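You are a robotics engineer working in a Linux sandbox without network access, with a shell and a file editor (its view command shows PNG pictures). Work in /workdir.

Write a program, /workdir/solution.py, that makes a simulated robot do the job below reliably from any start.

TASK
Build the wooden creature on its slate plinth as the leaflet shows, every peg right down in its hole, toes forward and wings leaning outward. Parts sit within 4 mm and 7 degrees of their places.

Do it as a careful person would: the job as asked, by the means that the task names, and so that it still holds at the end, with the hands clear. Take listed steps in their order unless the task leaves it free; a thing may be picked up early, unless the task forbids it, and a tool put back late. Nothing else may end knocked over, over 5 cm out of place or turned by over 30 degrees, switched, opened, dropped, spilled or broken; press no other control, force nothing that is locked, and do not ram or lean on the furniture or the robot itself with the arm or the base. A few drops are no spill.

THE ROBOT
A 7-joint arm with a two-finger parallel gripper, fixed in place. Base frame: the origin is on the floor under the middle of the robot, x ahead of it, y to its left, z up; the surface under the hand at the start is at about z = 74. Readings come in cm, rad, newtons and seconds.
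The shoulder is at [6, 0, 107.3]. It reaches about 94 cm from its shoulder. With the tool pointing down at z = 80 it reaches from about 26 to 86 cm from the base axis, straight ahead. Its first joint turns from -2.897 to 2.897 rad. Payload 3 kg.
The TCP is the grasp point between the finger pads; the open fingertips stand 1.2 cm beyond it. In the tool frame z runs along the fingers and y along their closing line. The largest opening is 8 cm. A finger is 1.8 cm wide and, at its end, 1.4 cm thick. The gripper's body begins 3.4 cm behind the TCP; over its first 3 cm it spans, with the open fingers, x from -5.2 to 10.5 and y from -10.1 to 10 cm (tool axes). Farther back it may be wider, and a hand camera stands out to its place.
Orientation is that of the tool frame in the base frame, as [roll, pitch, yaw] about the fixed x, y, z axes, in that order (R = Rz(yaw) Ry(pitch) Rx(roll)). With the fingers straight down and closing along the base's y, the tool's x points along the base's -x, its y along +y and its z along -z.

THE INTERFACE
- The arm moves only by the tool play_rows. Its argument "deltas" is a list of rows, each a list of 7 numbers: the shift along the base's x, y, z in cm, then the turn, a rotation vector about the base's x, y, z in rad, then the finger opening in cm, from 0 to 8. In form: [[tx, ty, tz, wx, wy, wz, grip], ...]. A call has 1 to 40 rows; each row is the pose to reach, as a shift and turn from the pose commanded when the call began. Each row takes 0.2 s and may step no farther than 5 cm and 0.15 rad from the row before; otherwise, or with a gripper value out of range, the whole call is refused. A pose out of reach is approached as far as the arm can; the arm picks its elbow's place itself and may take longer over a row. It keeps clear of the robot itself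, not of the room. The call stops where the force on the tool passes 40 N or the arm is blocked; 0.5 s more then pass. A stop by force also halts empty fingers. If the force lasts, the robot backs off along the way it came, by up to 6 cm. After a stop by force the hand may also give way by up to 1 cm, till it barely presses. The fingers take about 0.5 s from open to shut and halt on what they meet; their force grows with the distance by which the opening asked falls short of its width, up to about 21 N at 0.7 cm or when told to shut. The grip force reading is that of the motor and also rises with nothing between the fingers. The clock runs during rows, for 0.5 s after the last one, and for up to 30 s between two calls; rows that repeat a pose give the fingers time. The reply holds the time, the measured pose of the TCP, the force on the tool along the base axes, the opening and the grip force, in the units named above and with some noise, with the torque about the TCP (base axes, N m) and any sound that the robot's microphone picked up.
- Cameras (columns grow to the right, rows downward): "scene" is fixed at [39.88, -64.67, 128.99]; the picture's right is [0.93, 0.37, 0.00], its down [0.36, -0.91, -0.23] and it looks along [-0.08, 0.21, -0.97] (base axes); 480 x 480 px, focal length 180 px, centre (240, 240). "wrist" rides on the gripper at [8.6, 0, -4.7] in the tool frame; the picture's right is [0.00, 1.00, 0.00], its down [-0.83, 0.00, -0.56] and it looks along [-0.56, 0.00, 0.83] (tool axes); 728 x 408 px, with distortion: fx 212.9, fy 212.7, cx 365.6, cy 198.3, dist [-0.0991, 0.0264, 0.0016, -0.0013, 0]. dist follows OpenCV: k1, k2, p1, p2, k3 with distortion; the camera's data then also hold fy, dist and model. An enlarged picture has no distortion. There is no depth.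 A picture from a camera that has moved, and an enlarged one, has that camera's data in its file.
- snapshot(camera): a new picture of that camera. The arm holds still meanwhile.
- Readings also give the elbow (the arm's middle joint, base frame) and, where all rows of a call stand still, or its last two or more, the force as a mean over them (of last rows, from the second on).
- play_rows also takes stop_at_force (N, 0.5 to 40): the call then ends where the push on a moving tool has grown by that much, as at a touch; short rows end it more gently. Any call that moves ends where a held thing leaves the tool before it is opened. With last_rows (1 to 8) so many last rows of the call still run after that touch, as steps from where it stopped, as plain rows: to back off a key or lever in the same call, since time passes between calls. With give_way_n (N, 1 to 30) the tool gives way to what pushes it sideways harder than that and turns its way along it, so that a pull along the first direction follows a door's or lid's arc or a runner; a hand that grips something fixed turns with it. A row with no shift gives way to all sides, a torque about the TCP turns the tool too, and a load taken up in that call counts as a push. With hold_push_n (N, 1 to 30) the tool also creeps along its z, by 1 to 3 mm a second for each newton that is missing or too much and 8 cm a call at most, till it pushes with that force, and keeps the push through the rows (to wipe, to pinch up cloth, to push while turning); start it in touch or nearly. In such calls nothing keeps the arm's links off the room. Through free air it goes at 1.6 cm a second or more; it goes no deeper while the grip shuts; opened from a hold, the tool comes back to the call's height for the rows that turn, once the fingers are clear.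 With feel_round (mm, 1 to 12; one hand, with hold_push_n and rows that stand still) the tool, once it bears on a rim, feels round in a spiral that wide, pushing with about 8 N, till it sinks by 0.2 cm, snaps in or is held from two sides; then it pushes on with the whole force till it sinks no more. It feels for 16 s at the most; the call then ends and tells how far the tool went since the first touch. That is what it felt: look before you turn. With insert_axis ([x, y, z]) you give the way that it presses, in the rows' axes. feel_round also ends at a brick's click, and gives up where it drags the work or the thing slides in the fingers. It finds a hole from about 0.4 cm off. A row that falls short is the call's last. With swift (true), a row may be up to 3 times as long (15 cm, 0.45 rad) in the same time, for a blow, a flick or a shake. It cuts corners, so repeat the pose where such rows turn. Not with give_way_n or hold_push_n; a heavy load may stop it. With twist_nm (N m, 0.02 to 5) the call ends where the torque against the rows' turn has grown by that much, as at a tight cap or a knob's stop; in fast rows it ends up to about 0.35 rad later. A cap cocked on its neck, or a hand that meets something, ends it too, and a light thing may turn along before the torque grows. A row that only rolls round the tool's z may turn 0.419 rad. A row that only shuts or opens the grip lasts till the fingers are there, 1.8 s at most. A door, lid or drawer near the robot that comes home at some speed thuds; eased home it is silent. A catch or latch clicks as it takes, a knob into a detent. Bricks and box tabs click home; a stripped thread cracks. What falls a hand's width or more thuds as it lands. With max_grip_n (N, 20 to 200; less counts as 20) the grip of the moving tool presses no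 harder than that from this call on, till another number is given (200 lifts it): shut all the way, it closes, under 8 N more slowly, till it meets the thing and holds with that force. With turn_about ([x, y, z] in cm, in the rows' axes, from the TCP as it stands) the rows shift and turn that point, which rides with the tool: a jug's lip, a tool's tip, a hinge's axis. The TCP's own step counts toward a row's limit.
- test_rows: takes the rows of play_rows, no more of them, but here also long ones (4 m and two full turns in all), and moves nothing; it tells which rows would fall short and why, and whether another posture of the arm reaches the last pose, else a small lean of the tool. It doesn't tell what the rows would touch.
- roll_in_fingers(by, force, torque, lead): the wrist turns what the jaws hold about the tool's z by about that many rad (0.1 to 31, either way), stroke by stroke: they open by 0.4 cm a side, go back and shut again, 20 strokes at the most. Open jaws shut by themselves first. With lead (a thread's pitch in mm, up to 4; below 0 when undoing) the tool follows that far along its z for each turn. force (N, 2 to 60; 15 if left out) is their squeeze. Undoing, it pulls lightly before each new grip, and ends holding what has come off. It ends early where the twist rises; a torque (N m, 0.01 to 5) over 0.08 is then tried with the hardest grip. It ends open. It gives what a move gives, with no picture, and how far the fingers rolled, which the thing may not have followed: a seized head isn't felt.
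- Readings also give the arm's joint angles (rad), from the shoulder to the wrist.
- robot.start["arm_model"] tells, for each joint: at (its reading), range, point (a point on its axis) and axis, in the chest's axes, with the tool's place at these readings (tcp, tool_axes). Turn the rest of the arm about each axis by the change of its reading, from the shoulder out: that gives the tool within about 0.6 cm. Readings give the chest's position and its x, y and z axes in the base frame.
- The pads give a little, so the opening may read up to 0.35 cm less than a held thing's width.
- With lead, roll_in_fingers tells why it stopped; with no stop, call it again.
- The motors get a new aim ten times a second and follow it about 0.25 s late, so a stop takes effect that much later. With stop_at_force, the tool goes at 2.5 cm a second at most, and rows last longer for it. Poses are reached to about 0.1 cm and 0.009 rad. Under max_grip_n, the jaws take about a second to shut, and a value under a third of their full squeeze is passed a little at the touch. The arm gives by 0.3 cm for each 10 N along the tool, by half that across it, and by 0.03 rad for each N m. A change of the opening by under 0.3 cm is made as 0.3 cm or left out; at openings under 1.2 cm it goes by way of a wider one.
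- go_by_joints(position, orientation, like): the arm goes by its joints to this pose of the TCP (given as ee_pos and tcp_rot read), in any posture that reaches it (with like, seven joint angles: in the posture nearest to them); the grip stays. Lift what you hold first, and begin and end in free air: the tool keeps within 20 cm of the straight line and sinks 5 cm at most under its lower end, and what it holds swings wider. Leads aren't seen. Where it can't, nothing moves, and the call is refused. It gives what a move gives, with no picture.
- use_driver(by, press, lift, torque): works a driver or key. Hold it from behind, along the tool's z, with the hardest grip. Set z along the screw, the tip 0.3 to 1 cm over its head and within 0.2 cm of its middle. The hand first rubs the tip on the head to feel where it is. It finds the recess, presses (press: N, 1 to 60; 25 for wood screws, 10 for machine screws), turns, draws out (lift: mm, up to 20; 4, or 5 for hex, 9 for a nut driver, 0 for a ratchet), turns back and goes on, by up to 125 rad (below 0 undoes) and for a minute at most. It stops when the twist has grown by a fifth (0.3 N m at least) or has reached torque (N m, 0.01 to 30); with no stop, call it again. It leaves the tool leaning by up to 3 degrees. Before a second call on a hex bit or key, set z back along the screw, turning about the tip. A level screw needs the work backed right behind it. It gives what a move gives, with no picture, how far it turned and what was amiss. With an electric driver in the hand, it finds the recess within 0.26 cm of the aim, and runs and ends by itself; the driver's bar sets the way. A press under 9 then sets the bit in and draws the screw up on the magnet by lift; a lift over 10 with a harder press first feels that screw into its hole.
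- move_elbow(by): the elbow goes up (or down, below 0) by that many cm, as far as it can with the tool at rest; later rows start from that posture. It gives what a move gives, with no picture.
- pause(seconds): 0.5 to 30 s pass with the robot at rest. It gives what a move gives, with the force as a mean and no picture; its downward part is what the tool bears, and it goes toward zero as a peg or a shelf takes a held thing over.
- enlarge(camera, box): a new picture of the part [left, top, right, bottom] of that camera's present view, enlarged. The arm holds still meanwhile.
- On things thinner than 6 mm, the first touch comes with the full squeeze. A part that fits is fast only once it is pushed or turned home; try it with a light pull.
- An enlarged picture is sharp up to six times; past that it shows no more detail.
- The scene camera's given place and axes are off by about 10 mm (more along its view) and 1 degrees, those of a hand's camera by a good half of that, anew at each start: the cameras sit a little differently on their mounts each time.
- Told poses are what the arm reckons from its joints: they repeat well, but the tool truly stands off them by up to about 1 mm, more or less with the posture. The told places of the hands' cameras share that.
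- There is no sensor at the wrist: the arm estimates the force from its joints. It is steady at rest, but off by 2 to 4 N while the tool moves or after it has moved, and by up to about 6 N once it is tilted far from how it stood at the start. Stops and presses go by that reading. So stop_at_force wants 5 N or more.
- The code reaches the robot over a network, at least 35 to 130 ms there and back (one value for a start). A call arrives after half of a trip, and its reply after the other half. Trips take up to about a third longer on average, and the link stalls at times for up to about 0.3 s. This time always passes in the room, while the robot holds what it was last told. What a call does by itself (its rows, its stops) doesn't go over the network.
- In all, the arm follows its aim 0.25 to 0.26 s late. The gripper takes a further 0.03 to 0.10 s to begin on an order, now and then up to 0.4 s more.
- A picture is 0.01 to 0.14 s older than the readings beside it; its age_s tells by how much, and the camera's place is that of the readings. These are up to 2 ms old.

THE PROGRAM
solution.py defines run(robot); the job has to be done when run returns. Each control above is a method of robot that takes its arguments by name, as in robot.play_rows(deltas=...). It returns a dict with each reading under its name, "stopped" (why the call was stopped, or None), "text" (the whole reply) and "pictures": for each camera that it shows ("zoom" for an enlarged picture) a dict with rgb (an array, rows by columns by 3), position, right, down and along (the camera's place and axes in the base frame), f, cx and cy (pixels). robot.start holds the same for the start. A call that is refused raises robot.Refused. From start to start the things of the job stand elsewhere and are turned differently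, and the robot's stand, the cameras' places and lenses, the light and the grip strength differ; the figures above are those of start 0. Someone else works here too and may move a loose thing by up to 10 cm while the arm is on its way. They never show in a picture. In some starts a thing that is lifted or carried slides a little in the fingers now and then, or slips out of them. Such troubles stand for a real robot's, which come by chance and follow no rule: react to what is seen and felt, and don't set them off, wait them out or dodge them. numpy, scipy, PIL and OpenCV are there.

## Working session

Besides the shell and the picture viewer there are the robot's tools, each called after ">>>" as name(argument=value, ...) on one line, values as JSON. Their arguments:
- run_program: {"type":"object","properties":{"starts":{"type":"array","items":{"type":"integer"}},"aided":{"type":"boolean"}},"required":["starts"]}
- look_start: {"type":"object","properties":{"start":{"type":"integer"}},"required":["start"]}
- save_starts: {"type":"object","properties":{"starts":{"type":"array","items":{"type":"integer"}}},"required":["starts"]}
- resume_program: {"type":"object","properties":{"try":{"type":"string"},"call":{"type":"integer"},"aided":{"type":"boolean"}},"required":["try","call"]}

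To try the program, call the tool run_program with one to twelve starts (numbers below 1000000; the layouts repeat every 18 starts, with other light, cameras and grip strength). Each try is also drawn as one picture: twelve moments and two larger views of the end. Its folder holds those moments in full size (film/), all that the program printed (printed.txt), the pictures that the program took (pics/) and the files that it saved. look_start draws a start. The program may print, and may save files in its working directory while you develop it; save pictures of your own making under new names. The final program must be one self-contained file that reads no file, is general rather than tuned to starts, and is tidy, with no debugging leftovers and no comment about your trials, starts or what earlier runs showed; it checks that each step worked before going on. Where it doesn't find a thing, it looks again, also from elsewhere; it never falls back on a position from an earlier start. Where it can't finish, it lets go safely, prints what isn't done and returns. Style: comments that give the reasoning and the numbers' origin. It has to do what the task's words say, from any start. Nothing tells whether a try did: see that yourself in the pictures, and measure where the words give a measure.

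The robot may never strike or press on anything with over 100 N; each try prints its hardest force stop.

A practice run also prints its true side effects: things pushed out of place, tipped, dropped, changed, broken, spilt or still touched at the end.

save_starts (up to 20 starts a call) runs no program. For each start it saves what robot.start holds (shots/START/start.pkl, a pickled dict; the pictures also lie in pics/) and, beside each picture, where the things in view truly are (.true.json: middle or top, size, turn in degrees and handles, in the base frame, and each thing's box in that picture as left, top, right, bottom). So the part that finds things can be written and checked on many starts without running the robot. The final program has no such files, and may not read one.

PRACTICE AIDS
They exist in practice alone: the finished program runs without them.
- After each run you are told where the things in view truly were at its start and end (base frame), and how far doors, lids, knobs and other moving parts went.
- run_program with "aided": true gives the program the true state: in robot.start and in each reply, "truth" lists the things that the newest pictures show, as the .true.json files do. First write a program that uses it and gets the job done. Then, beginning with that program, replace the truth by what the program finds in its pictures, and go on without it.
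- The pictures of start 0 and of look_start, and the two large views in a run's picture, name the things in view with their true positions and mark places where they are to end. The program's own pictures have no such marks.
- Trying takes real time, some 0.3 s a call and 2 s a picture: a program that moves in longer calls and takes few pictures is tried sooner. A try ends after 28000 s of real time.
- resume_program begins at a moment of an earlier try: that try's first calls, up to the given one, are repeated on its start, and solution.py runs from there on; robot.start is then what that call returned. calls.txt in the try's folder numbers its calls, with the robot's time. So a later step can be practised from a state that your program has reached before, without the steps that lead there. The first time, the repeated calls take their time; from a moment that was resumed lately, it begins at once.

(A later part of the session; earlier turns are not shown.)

```bash
cd /workdir && cat dev/src/90_run.py; cat dev/recorder.py; cat dev/build.sh; cat dev/lg.sh
```

```text
# ---------------------------------------------------------------------------- the job

def log(*a): print(f"[{len(REC.log) if 'REC' in globals() else 0}]", *a, file=LOG, flush=True)  # DEV
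LOG = open("log.txt", "w") if "OFFLINE" not in globals() else sys.stdout  # DEV


class Builder:
    def __init__(self, shop):
        self.shop, self.arm, self.router = shop, shop.arm, Router(shop)
        self.hand, self.checked, self.shoves = None, collections.Counter(), collections.Counter()

    def open_seats(self):
        """What is left to do, step by step."""
        filled = [thing.seat for thing in self.shop.parts]
        return [left for left in ([seat for seat in step if seat not in filled] for step in STEPS) if left]

    def goal(self, seat):
        """The seat's part, its pose there, and what bears it."""
        shape, bearer, place = seat
        bearer = next(thing for thing in self.shop.things() if thing.shape is bearer and (thing.seat or bearer is PLINTH))
        return shape, bearer.T @ pose(place), bearer

    def inspect(self, thing):
        """Looks at a loose part closely; gives the views."""
        shop = self.shop
        shapes = [shape for shape in WINGS if shape in shop.lacking(shop.creature()[1:])] if thing.shape in WINGS else [thing.shape]
        # The ruff's outline repeats every 30 degrees, but its square hole does not.
        spins = (0, -1, 1) if thing.shape is RUFF and not thing.into else (0,)
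        seen, views = shop.examine(shapes, thing.middle, thing.shape.radius + 1.5, shop.things(without=thing),
                                   [Thing(thing.shape, thing.T @ pose(R=turn(k * np.pi / 6 * EZ)), thing.into) for k in spins])
        if not seen:
            shop.parts.remove(thing)
            raise Trouble(f"the {thing.shape.name} is not where it was")
        log("  moved by", show(seen.T, thing.T), seen.middle.round(2))  # DEV
        if seen.shape is not thing.shape:       # from afar the wings may be taken for one another
            shop.parts = [other for other in shop.parts if other.shape is not seen.shape]
        thing.shape, thing.T, thing.into = seen.shape, seen.T, seen.into
        return views

    def check_seat(self, thing, seat):
        """Measures how a part sits, with the hand away; it counts as built in if it is right down."""
        shop, goal = self.shop, self.goal(seat)[1]
        if thing.shape is HORN:
            goal = pose(goal[:3, 3], turn_onto(thing.T[:3, 2], goal[:3, 2]) @ thing.T[:3, :3])
        views = shop.close_views(carry(goal, thing.shape.middle), max(thing.shape.radius + 1, 4))
        thing.T, agree = max((fit(thing.shape, start, views, shop.things(without=thing), (0.4, 0.25, 0.15, 0.1),
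                                  (0.3, 0.3, 0.6, 0.1, 0.1, 0.1), frame=start) for start in (goal, thing.T)), key=lambda f: f[1])
        log("SEAT", thing.shape.name, len(views), round(agree, 2), show(thing.T, goal))  # DEV
        shift, lean = offset(thing.T, goal)
        straight = np.linalg.norm(lean[:2]) < 0.1 and (abs(lean[2]) < 0.2 or thing.shape in (HORN, RUFF))
        thing.seat = seat if agree > 0.4 and shift[2] < 0.2 and straight else None

    def move(self, thing, views, move):
        log("MOVE", thing.shape.name, move.dev)  # DEV
        if not np.isfinite(move.cost):
            raise Trouble(f"there is no way to take the {thing.shape.name} to its seat")
        self.hand = Hand(self.shop, thing, move)
        self.hand.take(views)
        self.hand.set_in() if move.into else self.hand.set_down()
        self.hand = None

    def shove(self, thing, stroke):
        arm, start, end = self.arm, stroke.start, stroke.end
        log("SHOVE", thing.shape.name, start[:3, 3].round(1), end[:3, 3].round(1), stroke.opening, round(stroke.ease, 1), thing.T[:3].round(3).tolist())  # DEV
        arm.set_grip(stroke.opening)
        arm.travel(shifted(start, 3 * EZ), self.shop.heights(), [start, end])
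        if arm.move(start, 0.3, stop_at_force=6):
            arm.move(end, 0.4, stop_at_force=10)
        log("  shoved", show(arm.T, end), arm.force, arm.stopped)  # DEV
        gone = (arm.T[:3, 3] - start[:3, 3]) * (1, 1, 0)
        thing.T = between(thing.T, stroke.T, np.linalg.norm(gone) / apart(start, end)[0])
        arm.play(stepped(chain([arm.T, shifted(arm.T, -0.1 * gone), shifted(arm.T, 4 * EZ - 0.1 * gone)]), 0.5, 0.1))

    def uncover(self, thing, move, neighbours=True):
        """Where even the best grasp is risky, sets a neighbour aside or shoves the part; tells whether it did."""
        other = self.router.in_the_way_of(thing) if neighbours and move.risk > 4 else None
        if other:
            log("in the way of", thing.shape.name, move.dev, "is", other.shape.name)  # DEV
            self.set_aside(other, for_another=True)
            return True
        # A shove takes the place of a very poor grasp, but one that doesn't help is not repeated for ever.
        stroke = self.router.stroke(thing) if move.risk > 5 + self.shoves[thing] and not thing.into else None
        if stroke and stroke.ease < move.risk:
            self.shoves[thing] += 1
            self.shove(thing, stroke)
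            return True
        return False

    def install(self, thing, seat):
        """Takes the part to its seat, in as many moves as it needs."""
        for _ in range(10):
            views = self.inspect(thing)
            shape, goal, bearer = self.goal(seat)
            if thing.shape is not shape:
                return
            if apart(thing.T, goal)[0] < 0.25:
                self.check_seat(thing, seat)
                if thing.seat:
                    return
            move = self.router.plan(thing, goal, bearer, self.shop.heights(without=thing))
            if not self.uncover(thing, move):
                self.move(thing, views, move)
                if thing.into is bearer:
                    return self.check_seat(thing, seat)

    def foresee(self, thing):
        """A loose part's goal, what is to bear it, and the creature as it will stand by its turn."""
        bearers, standing = {PLINTH: self.shop.plinth}, [self.shop.plinth]
        for step in STEPS:
            placed = [Thing(shape, bearers[bearer].T @ pose(place), bearers[bearer]) for shape, bearer, place in step]
            for part in placed:
                if part.shape is thing.shape:
                    return part.T, part.into, standing
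                bearers[part.shape] = part
            standing += placed

    def set_aside(self, thing, for_another=False):
        """Moves a part to where it can be taken when its turn comes. If it only makes room for another, it leaves the holders free."""
        for _ in range(6):
            views = self.inspect(thing)
            (goal, bearer, standing), now = self.foresee(thing), self.shop.heights(without=thing)
            move = self.router.plan(thing, goal, bearer, now.plus(standing), now, not for_another)
            if not self.uncover(thing, move, not for_another):
                return self.move(thing, views, move)

    def make_way(self, thing):
        """Sets a part aside now if it would be much harder, or hardly possible, to take it past the creature."""
        now, later = (self.shop.furniture.plus(built) for built in (self.shop.creature(), self.foresee(thing)[2]))
        if self.router.ease(thing, later) > 3.5:
            self.inspect(thing)
            log("make way?", thing.shape.name, [round(self.router.ease(thing, h), 1) for h in (now, later)])  # DEV
            if self.router.ease(thing, later) > np.clip(self.router.ease(thing, now) + 0.7, 3.5, 5):
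                self.set_aside(thing)

    def free_hand(self):
        """Puts down what the fingers still hold and withdraws them."""
        arm, hand, thing = self.arm, self.hand, self.hand.thing
        self.router.failed.append((hand.shape, hand.move.on_part, hand.touched))
        if hand.holds():
            arm.move(shifted(arm.T, 2.6 * EZ), 0.3, stop_at_force=20)
            hand.put_away(self.router.free_spot(thing, hand.heights))
        else:
            if arm.load:        # it has fallen, so it is to be looked for below, or in its hole if that was near
                self.shop.parts.remove(thing)
                thing.T = arm.T @ arm.load.T
                if hand.move.into and apart(thing.T, hand.move.goal)[0] < 4:
                    thing.T, thing.into = hand.move.goal, hand.move.into
            arm.load = None
            if arm.grip == 0:
                arm.set_grip(arm.opening + 1)
            arm.move(arm.T @ pose((0, 0, -3)), 0.4, stop_at_force=15)
        self.hand = None

    def review(self):
        """Looks the creature over from the top down. A part that bears nothing and no longer sits right is to be redone."""
        shop = self.shop
        built = sorted((thing for thing in shop.parts if thing.seat), key=lambda thing: -KIT.index(thing.shape))
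        views = shop.close_views(shop.creature_middle(), 11) if built else []
        for thing in built:
            bears = any(other.seat and thing.shape in (other.seat[1], *UNDER.get(other.shape, ())) for other in built)
            if not bears and any(in_sight(view, thing.shape, thing.T, shop.things(without=thing)) for view in views):
                T, agree = fit(thing.shape, thing.T, views, shop.things(without=thing), (0.25, 0.15), (0.2, 0.2, 0.2, 0.03, 0.03, 0.03))
                log("review", thing.shape.name, round(agree, 2), show(T, thing.T))  # DEV
                if agree < 0.5 or apart(T, thing.T)[0] > 0.2:
                    self.check_seat(thing, thing.seat)

    def next_job(self):
        """The next part to handle and its seat; no seat if it is only to be checked for lying in the way."""
        shop, seats = self.shop, self.open_seats()[0]
        if any(shape in shop.lacking(shop.parts) for shape, _, _ in seats):
            shop.search()
        loose = [thing for thing in shop.parts if not thing.seat]
        for thing in loose:
            if self.checked[thing] < 3 and all(thing.shape is not seat[0] for seat in seats):
                return thing, None
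        due = [thing for thing in loose if any(thing.shape is seat[0] for seat in seats)]
        if not due:
            raise Trouble(f"the {seats[0][0].name} is not to be found")
        k, thing = self.router.first_of([self.goal(seat) for seat in seats], due)
        return thing, seats[k]

    def build(self):
        """Works until all is built and reviewed. After a setback, it frees the hand and looks around anew."""
        shop, setbacks, upset, thing = self.shop, 0, False, None
        while setbacks < 25:
            try:
                if not shop.calibrated:
                    shop.find_plinth()
                elif upset:
                    if self.hand:
                        self.free_hand()
                    shop.follow()
                    shop.search(thing)
                    if not thing or thing.shape not in shop.lacking(shop.parts):       # unfound, it might hide a built part
                        self.review()
                upset, thing = False, None
                snapshot(self)  # DEV
                if not self.open_seats():
                    self.review()
                    if not self.open_seats():
                        return
                thing, seat = self.next_job()
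                if seat:
                    self.install(thing, seat)
                    setbacks += not thing.seat
                else:
                    self.checked[thing] += 1
                    self.make_way(thing)
                    self.checked[thing] = 3
            except (Trouble, self.arm.robot.Refused) as trouble:
                log("TROUBLE", trouble)  # DEV
                print("Setback:", trouble)
                setbacks, upset = setbacks + 1, True
                if setbacks > globals().get('LIMIT', 13): return  # DEV

    def withdraw(self):
        """Lets go of what is still held, low over whatever is below, and takes the hand up and away."""
        arm = self.arm
        if self.hand and self.hand.holds():
            try:
                self.free_hand()
            except (Trouble, arm.robot.Refused):
                arm.move(pose((*arm.T[:2, 3], TABLE), arm.T[:3, :3]), 0.5, stop_at_force=6)
                self.hand.let_go()
        arm.load = None
        if self.shop.calibrated:
            arm.go_up(self.shop.heights())


def snapshot(b): "REC" in globals() and REC.snapshot(b)  # DEV
def run(robot):
    builder = Builder(Workshop(robot))
    builder.build()
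    try:
        builder.withdraw()
    except (Trouble, robot.Refused) as trouble:
        print("The hand could not be withdrawn:", trouble)
    left = [seat[0].name for step in builder.open_seats() for seat in step]
    print(f"Not built in: {', '.join(left)}." if left else "The creature is built.")


# DEV ONLY
import pickle, time, traceback, base64, zlib
_run = run
STATE = None; STATES = []
_SEATS = [s for st in STEPS for s in st]
def dump_state(b):
    w = b.shop; T = w.things()
    return dict(board=w.board, plinth=w.plinth.T, mount=w.camera.mount, grey=w.camera.grey, told=w.camera.told, grip=float(w.arm.grip),
                parts=[(p.shape.name, p.T, T.index(p.into) if p.into in T else None, _SEATS.index(p.seat) if p.seat else None, b.checked[p]) for p in w.parts])
def load_state(robot, d):
    w = Workshop(robot); w.calibrated = True; w.set_board(d['board']); w.plinth.T = d['plinth']
    w.camera.mount, w.camera.grey, w.camera.told, w.arm.grip = d['mount'], d['grey'], d['told'], d['grip']; S = {s.name: s for s in KIT}
    w.parts = [Thing(S[p[0]], p[1]) for p in d['parts']]; T = w.things(); b = Builder(w)
    for t, p in zip(w.parts, d['parts']):
        t.into, t.seat = None if p[2] is None else T[p[2]], None if p[3] is None else _SEATS[p[3]]
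        b.checked[t] = 3 if p[4] is True else int(p[4])
    return b
class _Log:
    def __init__(s): s.n, s.k, s.f = 0, 0, open('rec.pkl', 'wb')
    def __len__(s): return s.n
    def append(s, x):
        if s.f.tell() > 30e6: s.f.close(); s.k += 1; s.f = open(f'rec_{s.k:02d}.pkl', 'wb')
        pickle.dump(x, s.f); s.f.flush(); s.n += 1
class _Rec:
    def __init__(s, r):
        s._r, s.start, s.Refused, s.states = r, r.start, r.Refused, {}
        if STATE:
            last = r.start; s.extra = 1
            s.start = dict(STATE['start'], **{k: last[k] for k in ('ee_pos','tcp_rot','joint angles','wrist_force','opening','stopped')}); s.start['pictures'] = {k: dict(p, rgb=np.zeros((408, 728, 3), 'u1')) for k, p in STATE['start']['pictures'].items()}
        s.log = _Log(); [s.log.append(x) for x in [('start', {}, _Rec.pack(s.start))] + [('skip', {}, '')] * (STATE['call'] + s.extra if STATE else 0)]
    def snapshot(s, b): s.states[len(s.log) - 1] = dump_state(b); pickle.dump(s.states, open('states.pkl', 'wb'))
    @staticmethod
    def pack(rep):
        rep = dict(rep); rep['pictures'] = {k: dict(p, rgb=cv2.imencode('.png', p['rgb'], [16, 1])[1]) for k, p in (rep.get('pictures') or {}).items()}; return rep
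    def __getattr__(s, n):
        def f(**kw):
            try: rep = getattr(s._r, n)(**kw)
            except s.Refused as e: s.log.append((n, kw, str(e))); log('    REFUSED', n, str(e)[:150]); raise
            s.log.append((n, kw, s.pack(rep)))
            for line in rep['text'].split('\n'):
                if 'leant' in line or 'sound' in line or 'heard' in line: log('    !!', line[:150])
            return rep
        return f
def run(robot):
    global STATE
    if STATES:
        robot.start = robot.pause(seconds=0.5); STATE = min(STATES, key=lambda s: abs(s['t'] + 2 - robot.start['t'])); print('resumed', STATE['name'], STATE['call'], round(robot.start['t'] - STATE['t'], 1))
    r = _Rec(robot); globals()['REC'] = r; t0 = time.time(); c0 = time.process_time()
    try:
        if STATE:
            b = load_state(r, STATE['state']); globals().get('resumed', Builder.build)(b); print('left', [s[0].name for st in b.open_seats() for s in st])
        else: _run(r)
    except Exception: traceback.print_exc(file=sys.stdout, limit=-4); traceback.print_exc(file=LOG)
    finally:
        import resource; print('wall', round(time.time() - t0), 'cpu', round(time.process_time() - c0), 'MB', resource.getrusage(0).ru_maxrss // 1024)
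_take = Hand.take
GRASPS = []
def _logged_take(self, views):
    try: return _take(self, views)
    finally: pickle.dump(GRASPS, open('grasps.pkl', 'wb'))
Hand.take = _logged_take
#!/bin/bash
# build.sh [final|extra.py]
cd /workdir
if [ "$1" = final ]; then cat dev/src/*.py | grep -v '# DEV$' | cat -s | python -c "
import sys,re; s=sys.stdin.read(); s=re.sub(r'\n+(?=(class |def |# -----|@))(?<!\n\n\n)',lambda m:'\n\n\n' if len(m.group(0))>1 else m.group(0),s); s=re.sub(r'(# -{20,} .*)\n+',r'\1\n\n',s); sys.stdout.write(s)" > solution.py
else cat dev/src/*.py dev/recorder.py > solution.py; [ -n "$1" ] && cat "$1" >> solution.py; fi
python -c "import ast;ast.parse(open('solution.py').read())" && wc -l solution.py
#!/bin/bash
# short log of a run: lg.sh RUN [START]
for d in /workdir/runs/$(printf %03d $1)_start${2:-*}; do echo "== $d"; python - $d/log.txt <<'P'
import sys,re,ast
seat=[]
for l in open(sys.argv[1]):
    l=l.rstrip(); m=re.search(r'SEAT (.*?) (\d) ([\d.]+) (\(.*\))',l)
    if m:
        s,w=ast.literal_eval(m[4])
        if float(m[3])<.65 or max(map(abs,s))>.15 or max(map(abs,w[:2]))>.05 or m[2]!='3': print(l[:140])
        else: seat.append(m[1])
    elif re.search(r'TROUBLE|slid\?|felt|!!|REFUSED|forgets|Error|File|lacking \[.+\]',l): print(l[:170])
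    elif re.search(r'inspect .* \d \[',l):
        v=[float(x) for x in re.findall(r', ([\d.]+)\)',l)]
        if not v or v[0]<.65 or len(v)>1 and v[0]-v[1]<.1 or ' 3 [' not in l: print(l[:140])
    elif re.search(r'(before grasp|bearer|in hand) 0\.[0-5]',l): print(l[:140])
print('ok:',len(seat),'moves',sum('MOVE' in l for l in open(sys.argv[1])),'joints',sum('by joints' in l for l in open(sys.argv[1])))
P
done
```

```bash
cd /workdir && cat dev/src/60_workshop.py
```

```text
# ---------------------------------------------------------------------------- what is where

def usual(shape, T):
    """Where two poses look alike, these parts are more likely to be upright."""
    return 0.85 if shape in (BODY, HEAD, TAIL, RED_CREST, ORANGE_CREST) and T[2, 2] < 0.8 else 1.0


def plainest(shape, T):
    """Of the poses in which a horn or the ruff is just the same, the one nearest to the way its model lies."""
    down = -T[2, :3]
    if shape is HORN:
        return T @ pose(R=turn((np.arctan2(*down[1::-1]) - np.arctan2(*shape.rests[0][1::-1])) * EZ))
    return T @ pose(2 * shape.middle, turn(np.pi * EX)) if shape is RUFF and down[2] > 0 else T


class Workshop:
    """The robot's picture of the board and the parts, kept up to date by looking."""

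    def __init__(self, robot):
        self.arm = Arm(robot)
        self.camera = Camera(self.arm)
        self.parts, self.calibrated, self.shaken = [], False, False

    def set_board(self, board):
        self.board, self.holders, self.surroundings = board, board_fittings(board), Thing(SURROUNDINGS, board)
        self.plinth = Thing(PLINTH, shifted(board, PLINTH_HEIGHT * EZ))
        self.move_board(np.eye(4))

    def move_board(self, change):
        """Notes that the board has moved, with its holders and what stands in them."""
        self.board = change @ self.board
        for holder, moved in zip(self.holders, board_fittings(self.board)):
            holder.T = moved.T
        for part in self.parts:
            part.T = change @ part.T if part.into in self.holders else part.T
        self.furniture = Heights(self.board, [Thing(BOARD, self.board), self.surroundings, *self.holders])

    def creature(self):
        return [self.plinth, *(part for part in self.parts if part.seat)]

    def creature_middle(self):
        corners = np.vstack([carry(thing.T, thing.shape.corners) for thing in self.creature()])
        return (corners.min(0) + corners.max(0)) / 2

    def things(self, without=None):
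        return [thing for thing in (self.plinth, *self.holders, *self.parts) if thing is not without]

    def heights(self, without=None):
        return self.furniture.plus([thing for thing in (self.plinth, *self.parts) if thing is not without])

    def floor(self, points):
        """The height of table, mat or plinth under these places."""
        x, y, _ = carry(inverse(self.board), points).T
        on_mat = (x > BOARD_X[0]) & (x < BOARD_X[1]) & (y > BOARD_Y[0]) & (y < BOARD_Y[1])
        on_plinth = np.all(np.abs(carry(inverse(self.plinth.T), points)[..., :2]) < (8.5, 4.8), axis=-1)
        return np.where(on_plinth, MAT + PLINTH_HEIGHT, np.where(on_mat, MAT, TABLE))

    def unexplored(self):
        """Until the parts are found, the tallest one (the tail in its holder) may be anywhere."""
        return self.heights().plus([Thing(Shape("parts", "any").box((-50, 50), (-30, 40), (0, 10.5)).done(10.0), self.board)])

    def board_views(self):
        """Wide pictures, first the one at hand, then from high up all around."""
        yield View(self.arm.robot.start["pictures"]["scene"])
        for azimuth in (0, -0.7, 0.7, -1.4, 1.4):
            self.arm.move(shifted(self.arm.T, (115 - self.arm.T[2, 3]) * EZ), 4)
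            self.arm.move(pose(Kinematics.SHOULDER + 48 * level(azimuth) + 8 * EZ, turn(azimuth * EZ) @ DOWN), 4)
            yield View(self.arm.robot.snapshot(camera="wrist")["pictures"]["wrist"])

    def find_plinth(self):
        """Finds the board, then calibrates the wrist camera on the plinth's edges and holes."""
        for wide in self.board_views():
            board, score = find_board(wide)
            if score < 0.7:
                continue
            self.set_board(board)
            target, heights = self.plinth.T[:3, 3], self.unexplored()
            view = self.camera.look(target, slanting(radial(target), 0.2), 26, 13, heights)
            plinth, score = find_plinth(view, self.plinth.T, 6) if view else (None, 0)
            if score > 0.12:
                break
        else:
            raise Trouble("the plinth is not to be seen")
        mat = view.project(carry(plinth, np.stack(np.broadcast_arrays(
            np.arange(-18, 18.0)[:, None], np.arange(-14, -6.0), -PLINTH_HEIGHT), -1)))[0]
        self.camera.grey = np.median(view.sample(mat, view.raw)[view.shows(mat)], 0)
        view.balance(self.camera.grey)
        self.set_board(shifted(plinth, -PLINTH_HEIGHT * EZ))
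        views, target = [], plinth[:3, 3]
        # Sideways steps show how the camera is turned, turns of the hand where it sits: (yaw, pitch, azimuth, tilt).
        for yaw, pitch, azimuth, tilt in ((0, 0, 1.2, 0.6), (0, 0, -1.2, 0.6), (0, -0.3, 0, 0.85), (1.5, 0, 1.5, 0.3),
                                          (1.5, 0.5, 0, 0.3), (-1.5, 0.4, -1.5, 0), (-1.5, -0.25, -1.5, 0.7), (0, 0, 0, 0.4)):
            if view:
                near, score = find_plinth(view, plinth, 2)
                near, agree = fit(PLINTH, near, [view], spread=(1, 1, 1, 0.02, 0.02, 0.1))
                if agree > 0.4:
                    views.append((view, inverse(view.T) @ near))
                    self.camera.mount, plinth = calibrate(views, plinth, self.camera.mount)
            R = turn((radial(target) + yaw) * EZ) @ turn(pitch * EY) @ DOWN
            view = self.camera.look(target, slanting(radial(target) + azimuth, tilt), 17, 9, heights, [R])
        if len(views) < 4:
            raise Trouble("the camera could not be calibrated")
        self.set_board(shifted(plinth, -PLINTH_HEIGHT * EZ))
        self.calibrated = True

    def displace(self, thing, change):
        """Notes that a holder or a piece of the creature has moved; the creature does so as a whole, with its plinth."""
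        for moved in [thing] if thing.takes else self.creature():
            moved.T = change @ moved.T

    def follow(self):
        """Finds the creature and the board anew, for both stand loose. If one has slid, the parts may have, too."""
        target = self.plinth.T[:3, 3]
        views = [view for azimuth in (0.9, -0.9) for view in [self.camera.look(
            target, slanting(radial(target) + azimuth, 0.4), 38, 20, self.unexplored())] if view]
        for things, others, within in ((self.creature(), [], 10), ([Thing(BOARD, self.board), *self.holders], self.creature(), 6)):
            change = find_slid(things, views, others, within) if views else np.eye(4)
            corners = carry(things[0].T, things[0].shape.corners)
            log("FOLLOW", things[0].shape.name, np.linalg.norm(carry(change, corners) - corners, axis=1).max().round(2))  # DEV
            if np.linalg.norm(carry(change, corners) - corners, axis=1).max() > 0.4:       # less may be the error of far views
                self.shaken = True
                self.displace(self.plinth, change) if things[0] is self.plinth else self.move_board(change)
        if self.shaken:
            self.displace(self.plinth, find_slid(self.creature(), self.close_views(self.creature_middle(), 11), [], 0.6))

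    def wide_views(self, targets, azimuth=0.0):
        """A picture of 15 cm to all sides of each target."""
        heights, views = self.unexplored(), []
        for target in targets:
            tilt = 0.45 if azimuth else 0.35 if np.linalg.norm(target[:2]) > 65 else 0.1
            turns = [turn((heading(self.board) - np.pi / 2) * EZ) @ turn(pitch * EY) @ DOWN for pitch in (0.25, 0)]
            sight = slanting(radial(target) + azimuth, tilt)
            views.append(self.camera.look(target, sight, 28, 15, heights, turns) or self.camera.look(target, sight, 28, 15, heights))
        return [view for view in views if view]

    def survey_views(self, azimuth=0.0):
        """Overlapping pictures of the board and of the table around it."""
        return self.wide_views(carry(self.board, [(x, y, 0) for x, y in (
            (-30, 8), (-30, -15), (0, -15), (30, -15), (30, 8), (15, 24), (-15, 24))]), azimuth)

    def close_views(self, target, field, count=3):
        """Pictures of a place from well apart, out of those that the arm can get."""
        heights, views = self.heights(), []
        sights = [(1.45, 0.55), (0, 0.75), (-1.45, 0.55), (0.7, 0.7), (-0.7, 0.7), (0, 0.2), (2.6, 0.4), (-2.6, 0.4)]
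        if (target - self.arm.T[:3, 3]) @ level(radial(target) + np.pi / 2) < 0:
            sights[0], sights[2] = sights[2], sights[0]
        for azimuth, tilt in sights:
            if len(views) < count:
                views += filter(None, [self.camera.look(target, slanting(radial(target) + azimuth, tilt),
                                                        max(14, 1.7 * field + 3), field, heights)])
        if not views:
            raise Trouble("the camera can't get near enough")
        return views

    def spots(self, view, colour, known):
        """Where the view shows paint of this colour that the known things do not account for."""
        cm = view.f / (view.T[2, 3] - MAT)
        mask = view.mask(colour) * ~view.covered([*known, *view.blockers], int(0.4 * cm))
        mask = cv2.GaussianBlur(mask, (0, 0), 0.45 * cm)
        rows, columns = np.nonzero((mask > 0.4) & (mask >= cv2.dilate(mask, np.ones((int(2.5 * cm) | 1,) * 2))))
        places = view.on_level(np.c_[columns, rows], MAT + 1)
        # The leaflet, the shirt and the books carry pictures of the creature.
        free = (self.furniture.top(places) < MAT + 2.2) & (np.linalg.norm(places - view.T[:3, 3], axis=1) < 48)
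        return thinned(places[free], 1.5)

    def recognise(self, shapes, spot, views, others, hints=(), within=0):
        """For each of the shapes, its best fit near the spot, as (score, Thing); the best first.

        hints are things that may well be there. With within, it may be so far from the spot, and need not lie flat.
        """
        def merit(view):
            pixel, depth = view.project(spot)
            return view.shows(pixel, 2 * view.f / depth) * view.f / depth * unit(view.T[:3, 3] - spot)[2] ** 2

        views = sorted((view for view in views if view.shows(view.project(spot)[0])), key=merit, reverse=True)[:3]
        if not views:
            return []
        floor, perch = float(self.floor(spot)), float(self.furniture.top(spot, -1))
        floors = [floor] + [perch] * (shapes[0] in WINGS and perch > floor + 1)      # a wing may lie on top of a holder
        if within:
            guesses = [(score, Thing(shape, T)) for shape in shapes
                       for score, T in tumbled_guesses(views, shape, spot, within, others, self.furniture.plus(others))]
        else:
            guesses = [(score * usual(shape, T), Thing(shape, T)) for shape in shapes for z in floors
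                       for score, T in lying_guesses(views[0], shape, spot, z)]
        guesses.sort(key=lambda guess: -guess[0])
        hints = [*hints, *(Thing(shape, holder.T, holder) for holder in self.holders for shape in shapes if shape in
                           holder.takes and np.linalg.norm(carry(holder.T, shape.middle)[:2] - spot[:2]) < 6)]
        best = {}
        for k, (promise, guess) in enumerate([(1, hint) for hint in hints] + guesses[:32]):
            so_far = max([0, *(score for score, _ in best.values())])
            if promise < 0.3 or so_far > 0.65 and (k > len(hints) + 6 or promise < guesses[0][0] - 0.2):
                break
            score, thing = self.refit(guess, views, others, (0.7, 0.4, 0.25, 0.15))
            if score > best.get(guess.shape, (0,))[0]:
                best[guess.shape] = score, thing
        return sorted(best.values(), key=lambda b: -b[0])

    def refit(self, guess, views, others, reaches):
        """Fits a loose part; gives the score and the part anew."""
        if guess.into:
            T, agree = fit(guess.shape, guess.T, views, others, reaches, (0.2, 0.2, 0.07, 0.02, 0.02, 0.04), frame=guess.T)
        else:
            T, agree = fit(guess.shape, guess.T, views, others, reaches, (1, 1, 0.7, 0.2, 0.2, 0.3), floor=self.floor)
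        thing, skin = Thing(guess.shape, T, guess.into), carry(T, guess.shape.skin(0.4))
        score = agree * paint_share(guess.shape, T, views, others) * usual(guess.shape, T)
        if not guess.into:      # it neither sinks into things nor floats above them
            gap = min([(skin[:, 2] - self.furniture.top(skin)).min(), *(outside(thing, other).min() for other in others)])
            off = max((self.floor(skin) - skin[:, 2]).max(), gap, 0)
            score /= 1 + off ** 2 + any(overlap(thing, other, -0.1) for other in others)
        return score, thing

    def examine(self, shapes, spot, field, others, hints=()):
        """Looks closely for one of the shapes within field cm of a spot; gives the part, or None, and the views."""
        views = self.close_views(spot, field)
        fits = self.recognise(shapes, spot, views, others, hints)
        if not fits or fits[0][0] < 0.65:
            fits += self.recognise(shapes, spot, views, others, within=max(field - 2, 3))
        log("inspect", spot.round(1), len(views), [(t.shape.name, round(float(s), 2)) for s, t in fits])  # DEV
        score, thing = max(fits, key=lambda f: f[0], default=(0, None))
        if score < 0.5:
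            return None, views
        thing.T = plainest(thing.shape, thing.T)
        return self.refit(thing, views, others, (0.15, 0.1))[1], views

    def lacking(self, parts):
        lacking = list(KIT)
        for thing in parts:
            lacking.remove(thing.shape)
        return lacking

    def wanted(self, colours):
        return [shape for shape in dict.fromkeys(self.lacking(self.parts)) if shape.colour in colours]

    def take_stock(self, views, colour):
        """Adds the lacking parts of a colour that the views show clearly; gives the two likeliest of the other spots."""
        shapes, found, sure, tried = self.wanted([colour]), [], [], []
        for view in views if shapes else ():
            for spot in self.spots(view, colour, self.parts):
                pixel = np.round(view.project(spot)[0]).astype(int)
                if view.covered(sure, 3)[pixel[1], pixel[0]] or any(np.linalg.norm(spot - t) < 1.5 for _, t in tried):
                    continue
                fits = self.recognise(shapes, spot, views, self.things() + sure)
                tried.append((fits[0][0] if fits else 0, spot))
                found += fits
                sure += [thing for score, thing in fits[:1] if score > 0.65]
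        for score, thing in sorted(found, key=lambda f: -f[0]):
            if score > 0.5 and thing.shape in self.lacking(self.parts) and not any(overlap(thing, other) for other in self.parts):
                thing.score = score  # DEV
                log("  finds", thing.shape.name, thing.middle.round(1), round(score, 2)) if score < 0.65 else None  # DEV
                self.parts.append(thing)
        doubtful = []
        for _, spot in sorted(tried, key=lambda t: -t[0]):
            known = [(part.middle, part.shape.radius) for part in self.parts if part.shape.colour == colour]
            if all(np.linalg.norm((spot - place)[:2]) > radius for place, radius in known + [(other, 5) for other in doubtful]):
                doubtful.append(spot)
        return doubtful[:2]

    def update(self, views):
        """Forgets the loose parts that the views don't find in their places, and adds those that they do show.

        Gives the spots that are worth a closer look, with their colours.
        """
        for thing in [thing for thing in self.parts if not thing.seat]:
            others = self.things(without=thing)
            showing = [view for view in views if view.shows(view.project(carry(thing.T, thing.shape.corners))[0]).all()
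                       and in_sight(view, thing.shape, thing.T, others)]
            if showing and self.refit(thing, showing, others, (0.2, 0.15))[0] < 0.45:
                log("  forgets", thing.shape.name, thing.middle.round(1))  # DEV
                self.parts.remove(thing)
        return [(spot, [colour]) for colour in PAINTS for spot in self.take_stock(views, colour)]

    def search_views(self, lost):
        """Sets of pictures: around where a part was lost, then all over, then all over from the sides."""
        if lost and not self.shaken:
            yield [view for azimuth in (1.4, -1.4) for view in self.wide_views([np.r_[lost.middle[:2], MAT]], azimuth)]
        self.shaken = False
        yield from map(self.survey_views, (0, 1.3, -1.3))

    def search(self, lost=None):
        """Looks around until no part is lacking. A part that has fallen may also be caught on the creature."""
        doubts, examined = [(self.creature_middle(), PAINTS)] * bool(self.parts), []
        for views in self.search_views(lost):
            for spot, colours in doubts + self.update(views):
                shapes = self.wanted(colours)
                if shapes and all(np.linalg.norm(spot - other) > 2 for other in examined):
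                    examined.append(spot)
                    field = 11 if colours is PAINTS else max(shape.radius for shape in shapes) + 3
                    with contextlib.suppress(Trouble):      # a spot may be out of the camera's reach
                        hints = [lost] if lost and lost.shape in shapes else []
                        self.parts += filter(None, self.examine(shapes, spot, field, self.things(), hints)[:1])
            if not self.lacking(self.parts):
                break
        log("searched, lacking", [s.name for s in self.lacking(self.parts)])  # DEV
```

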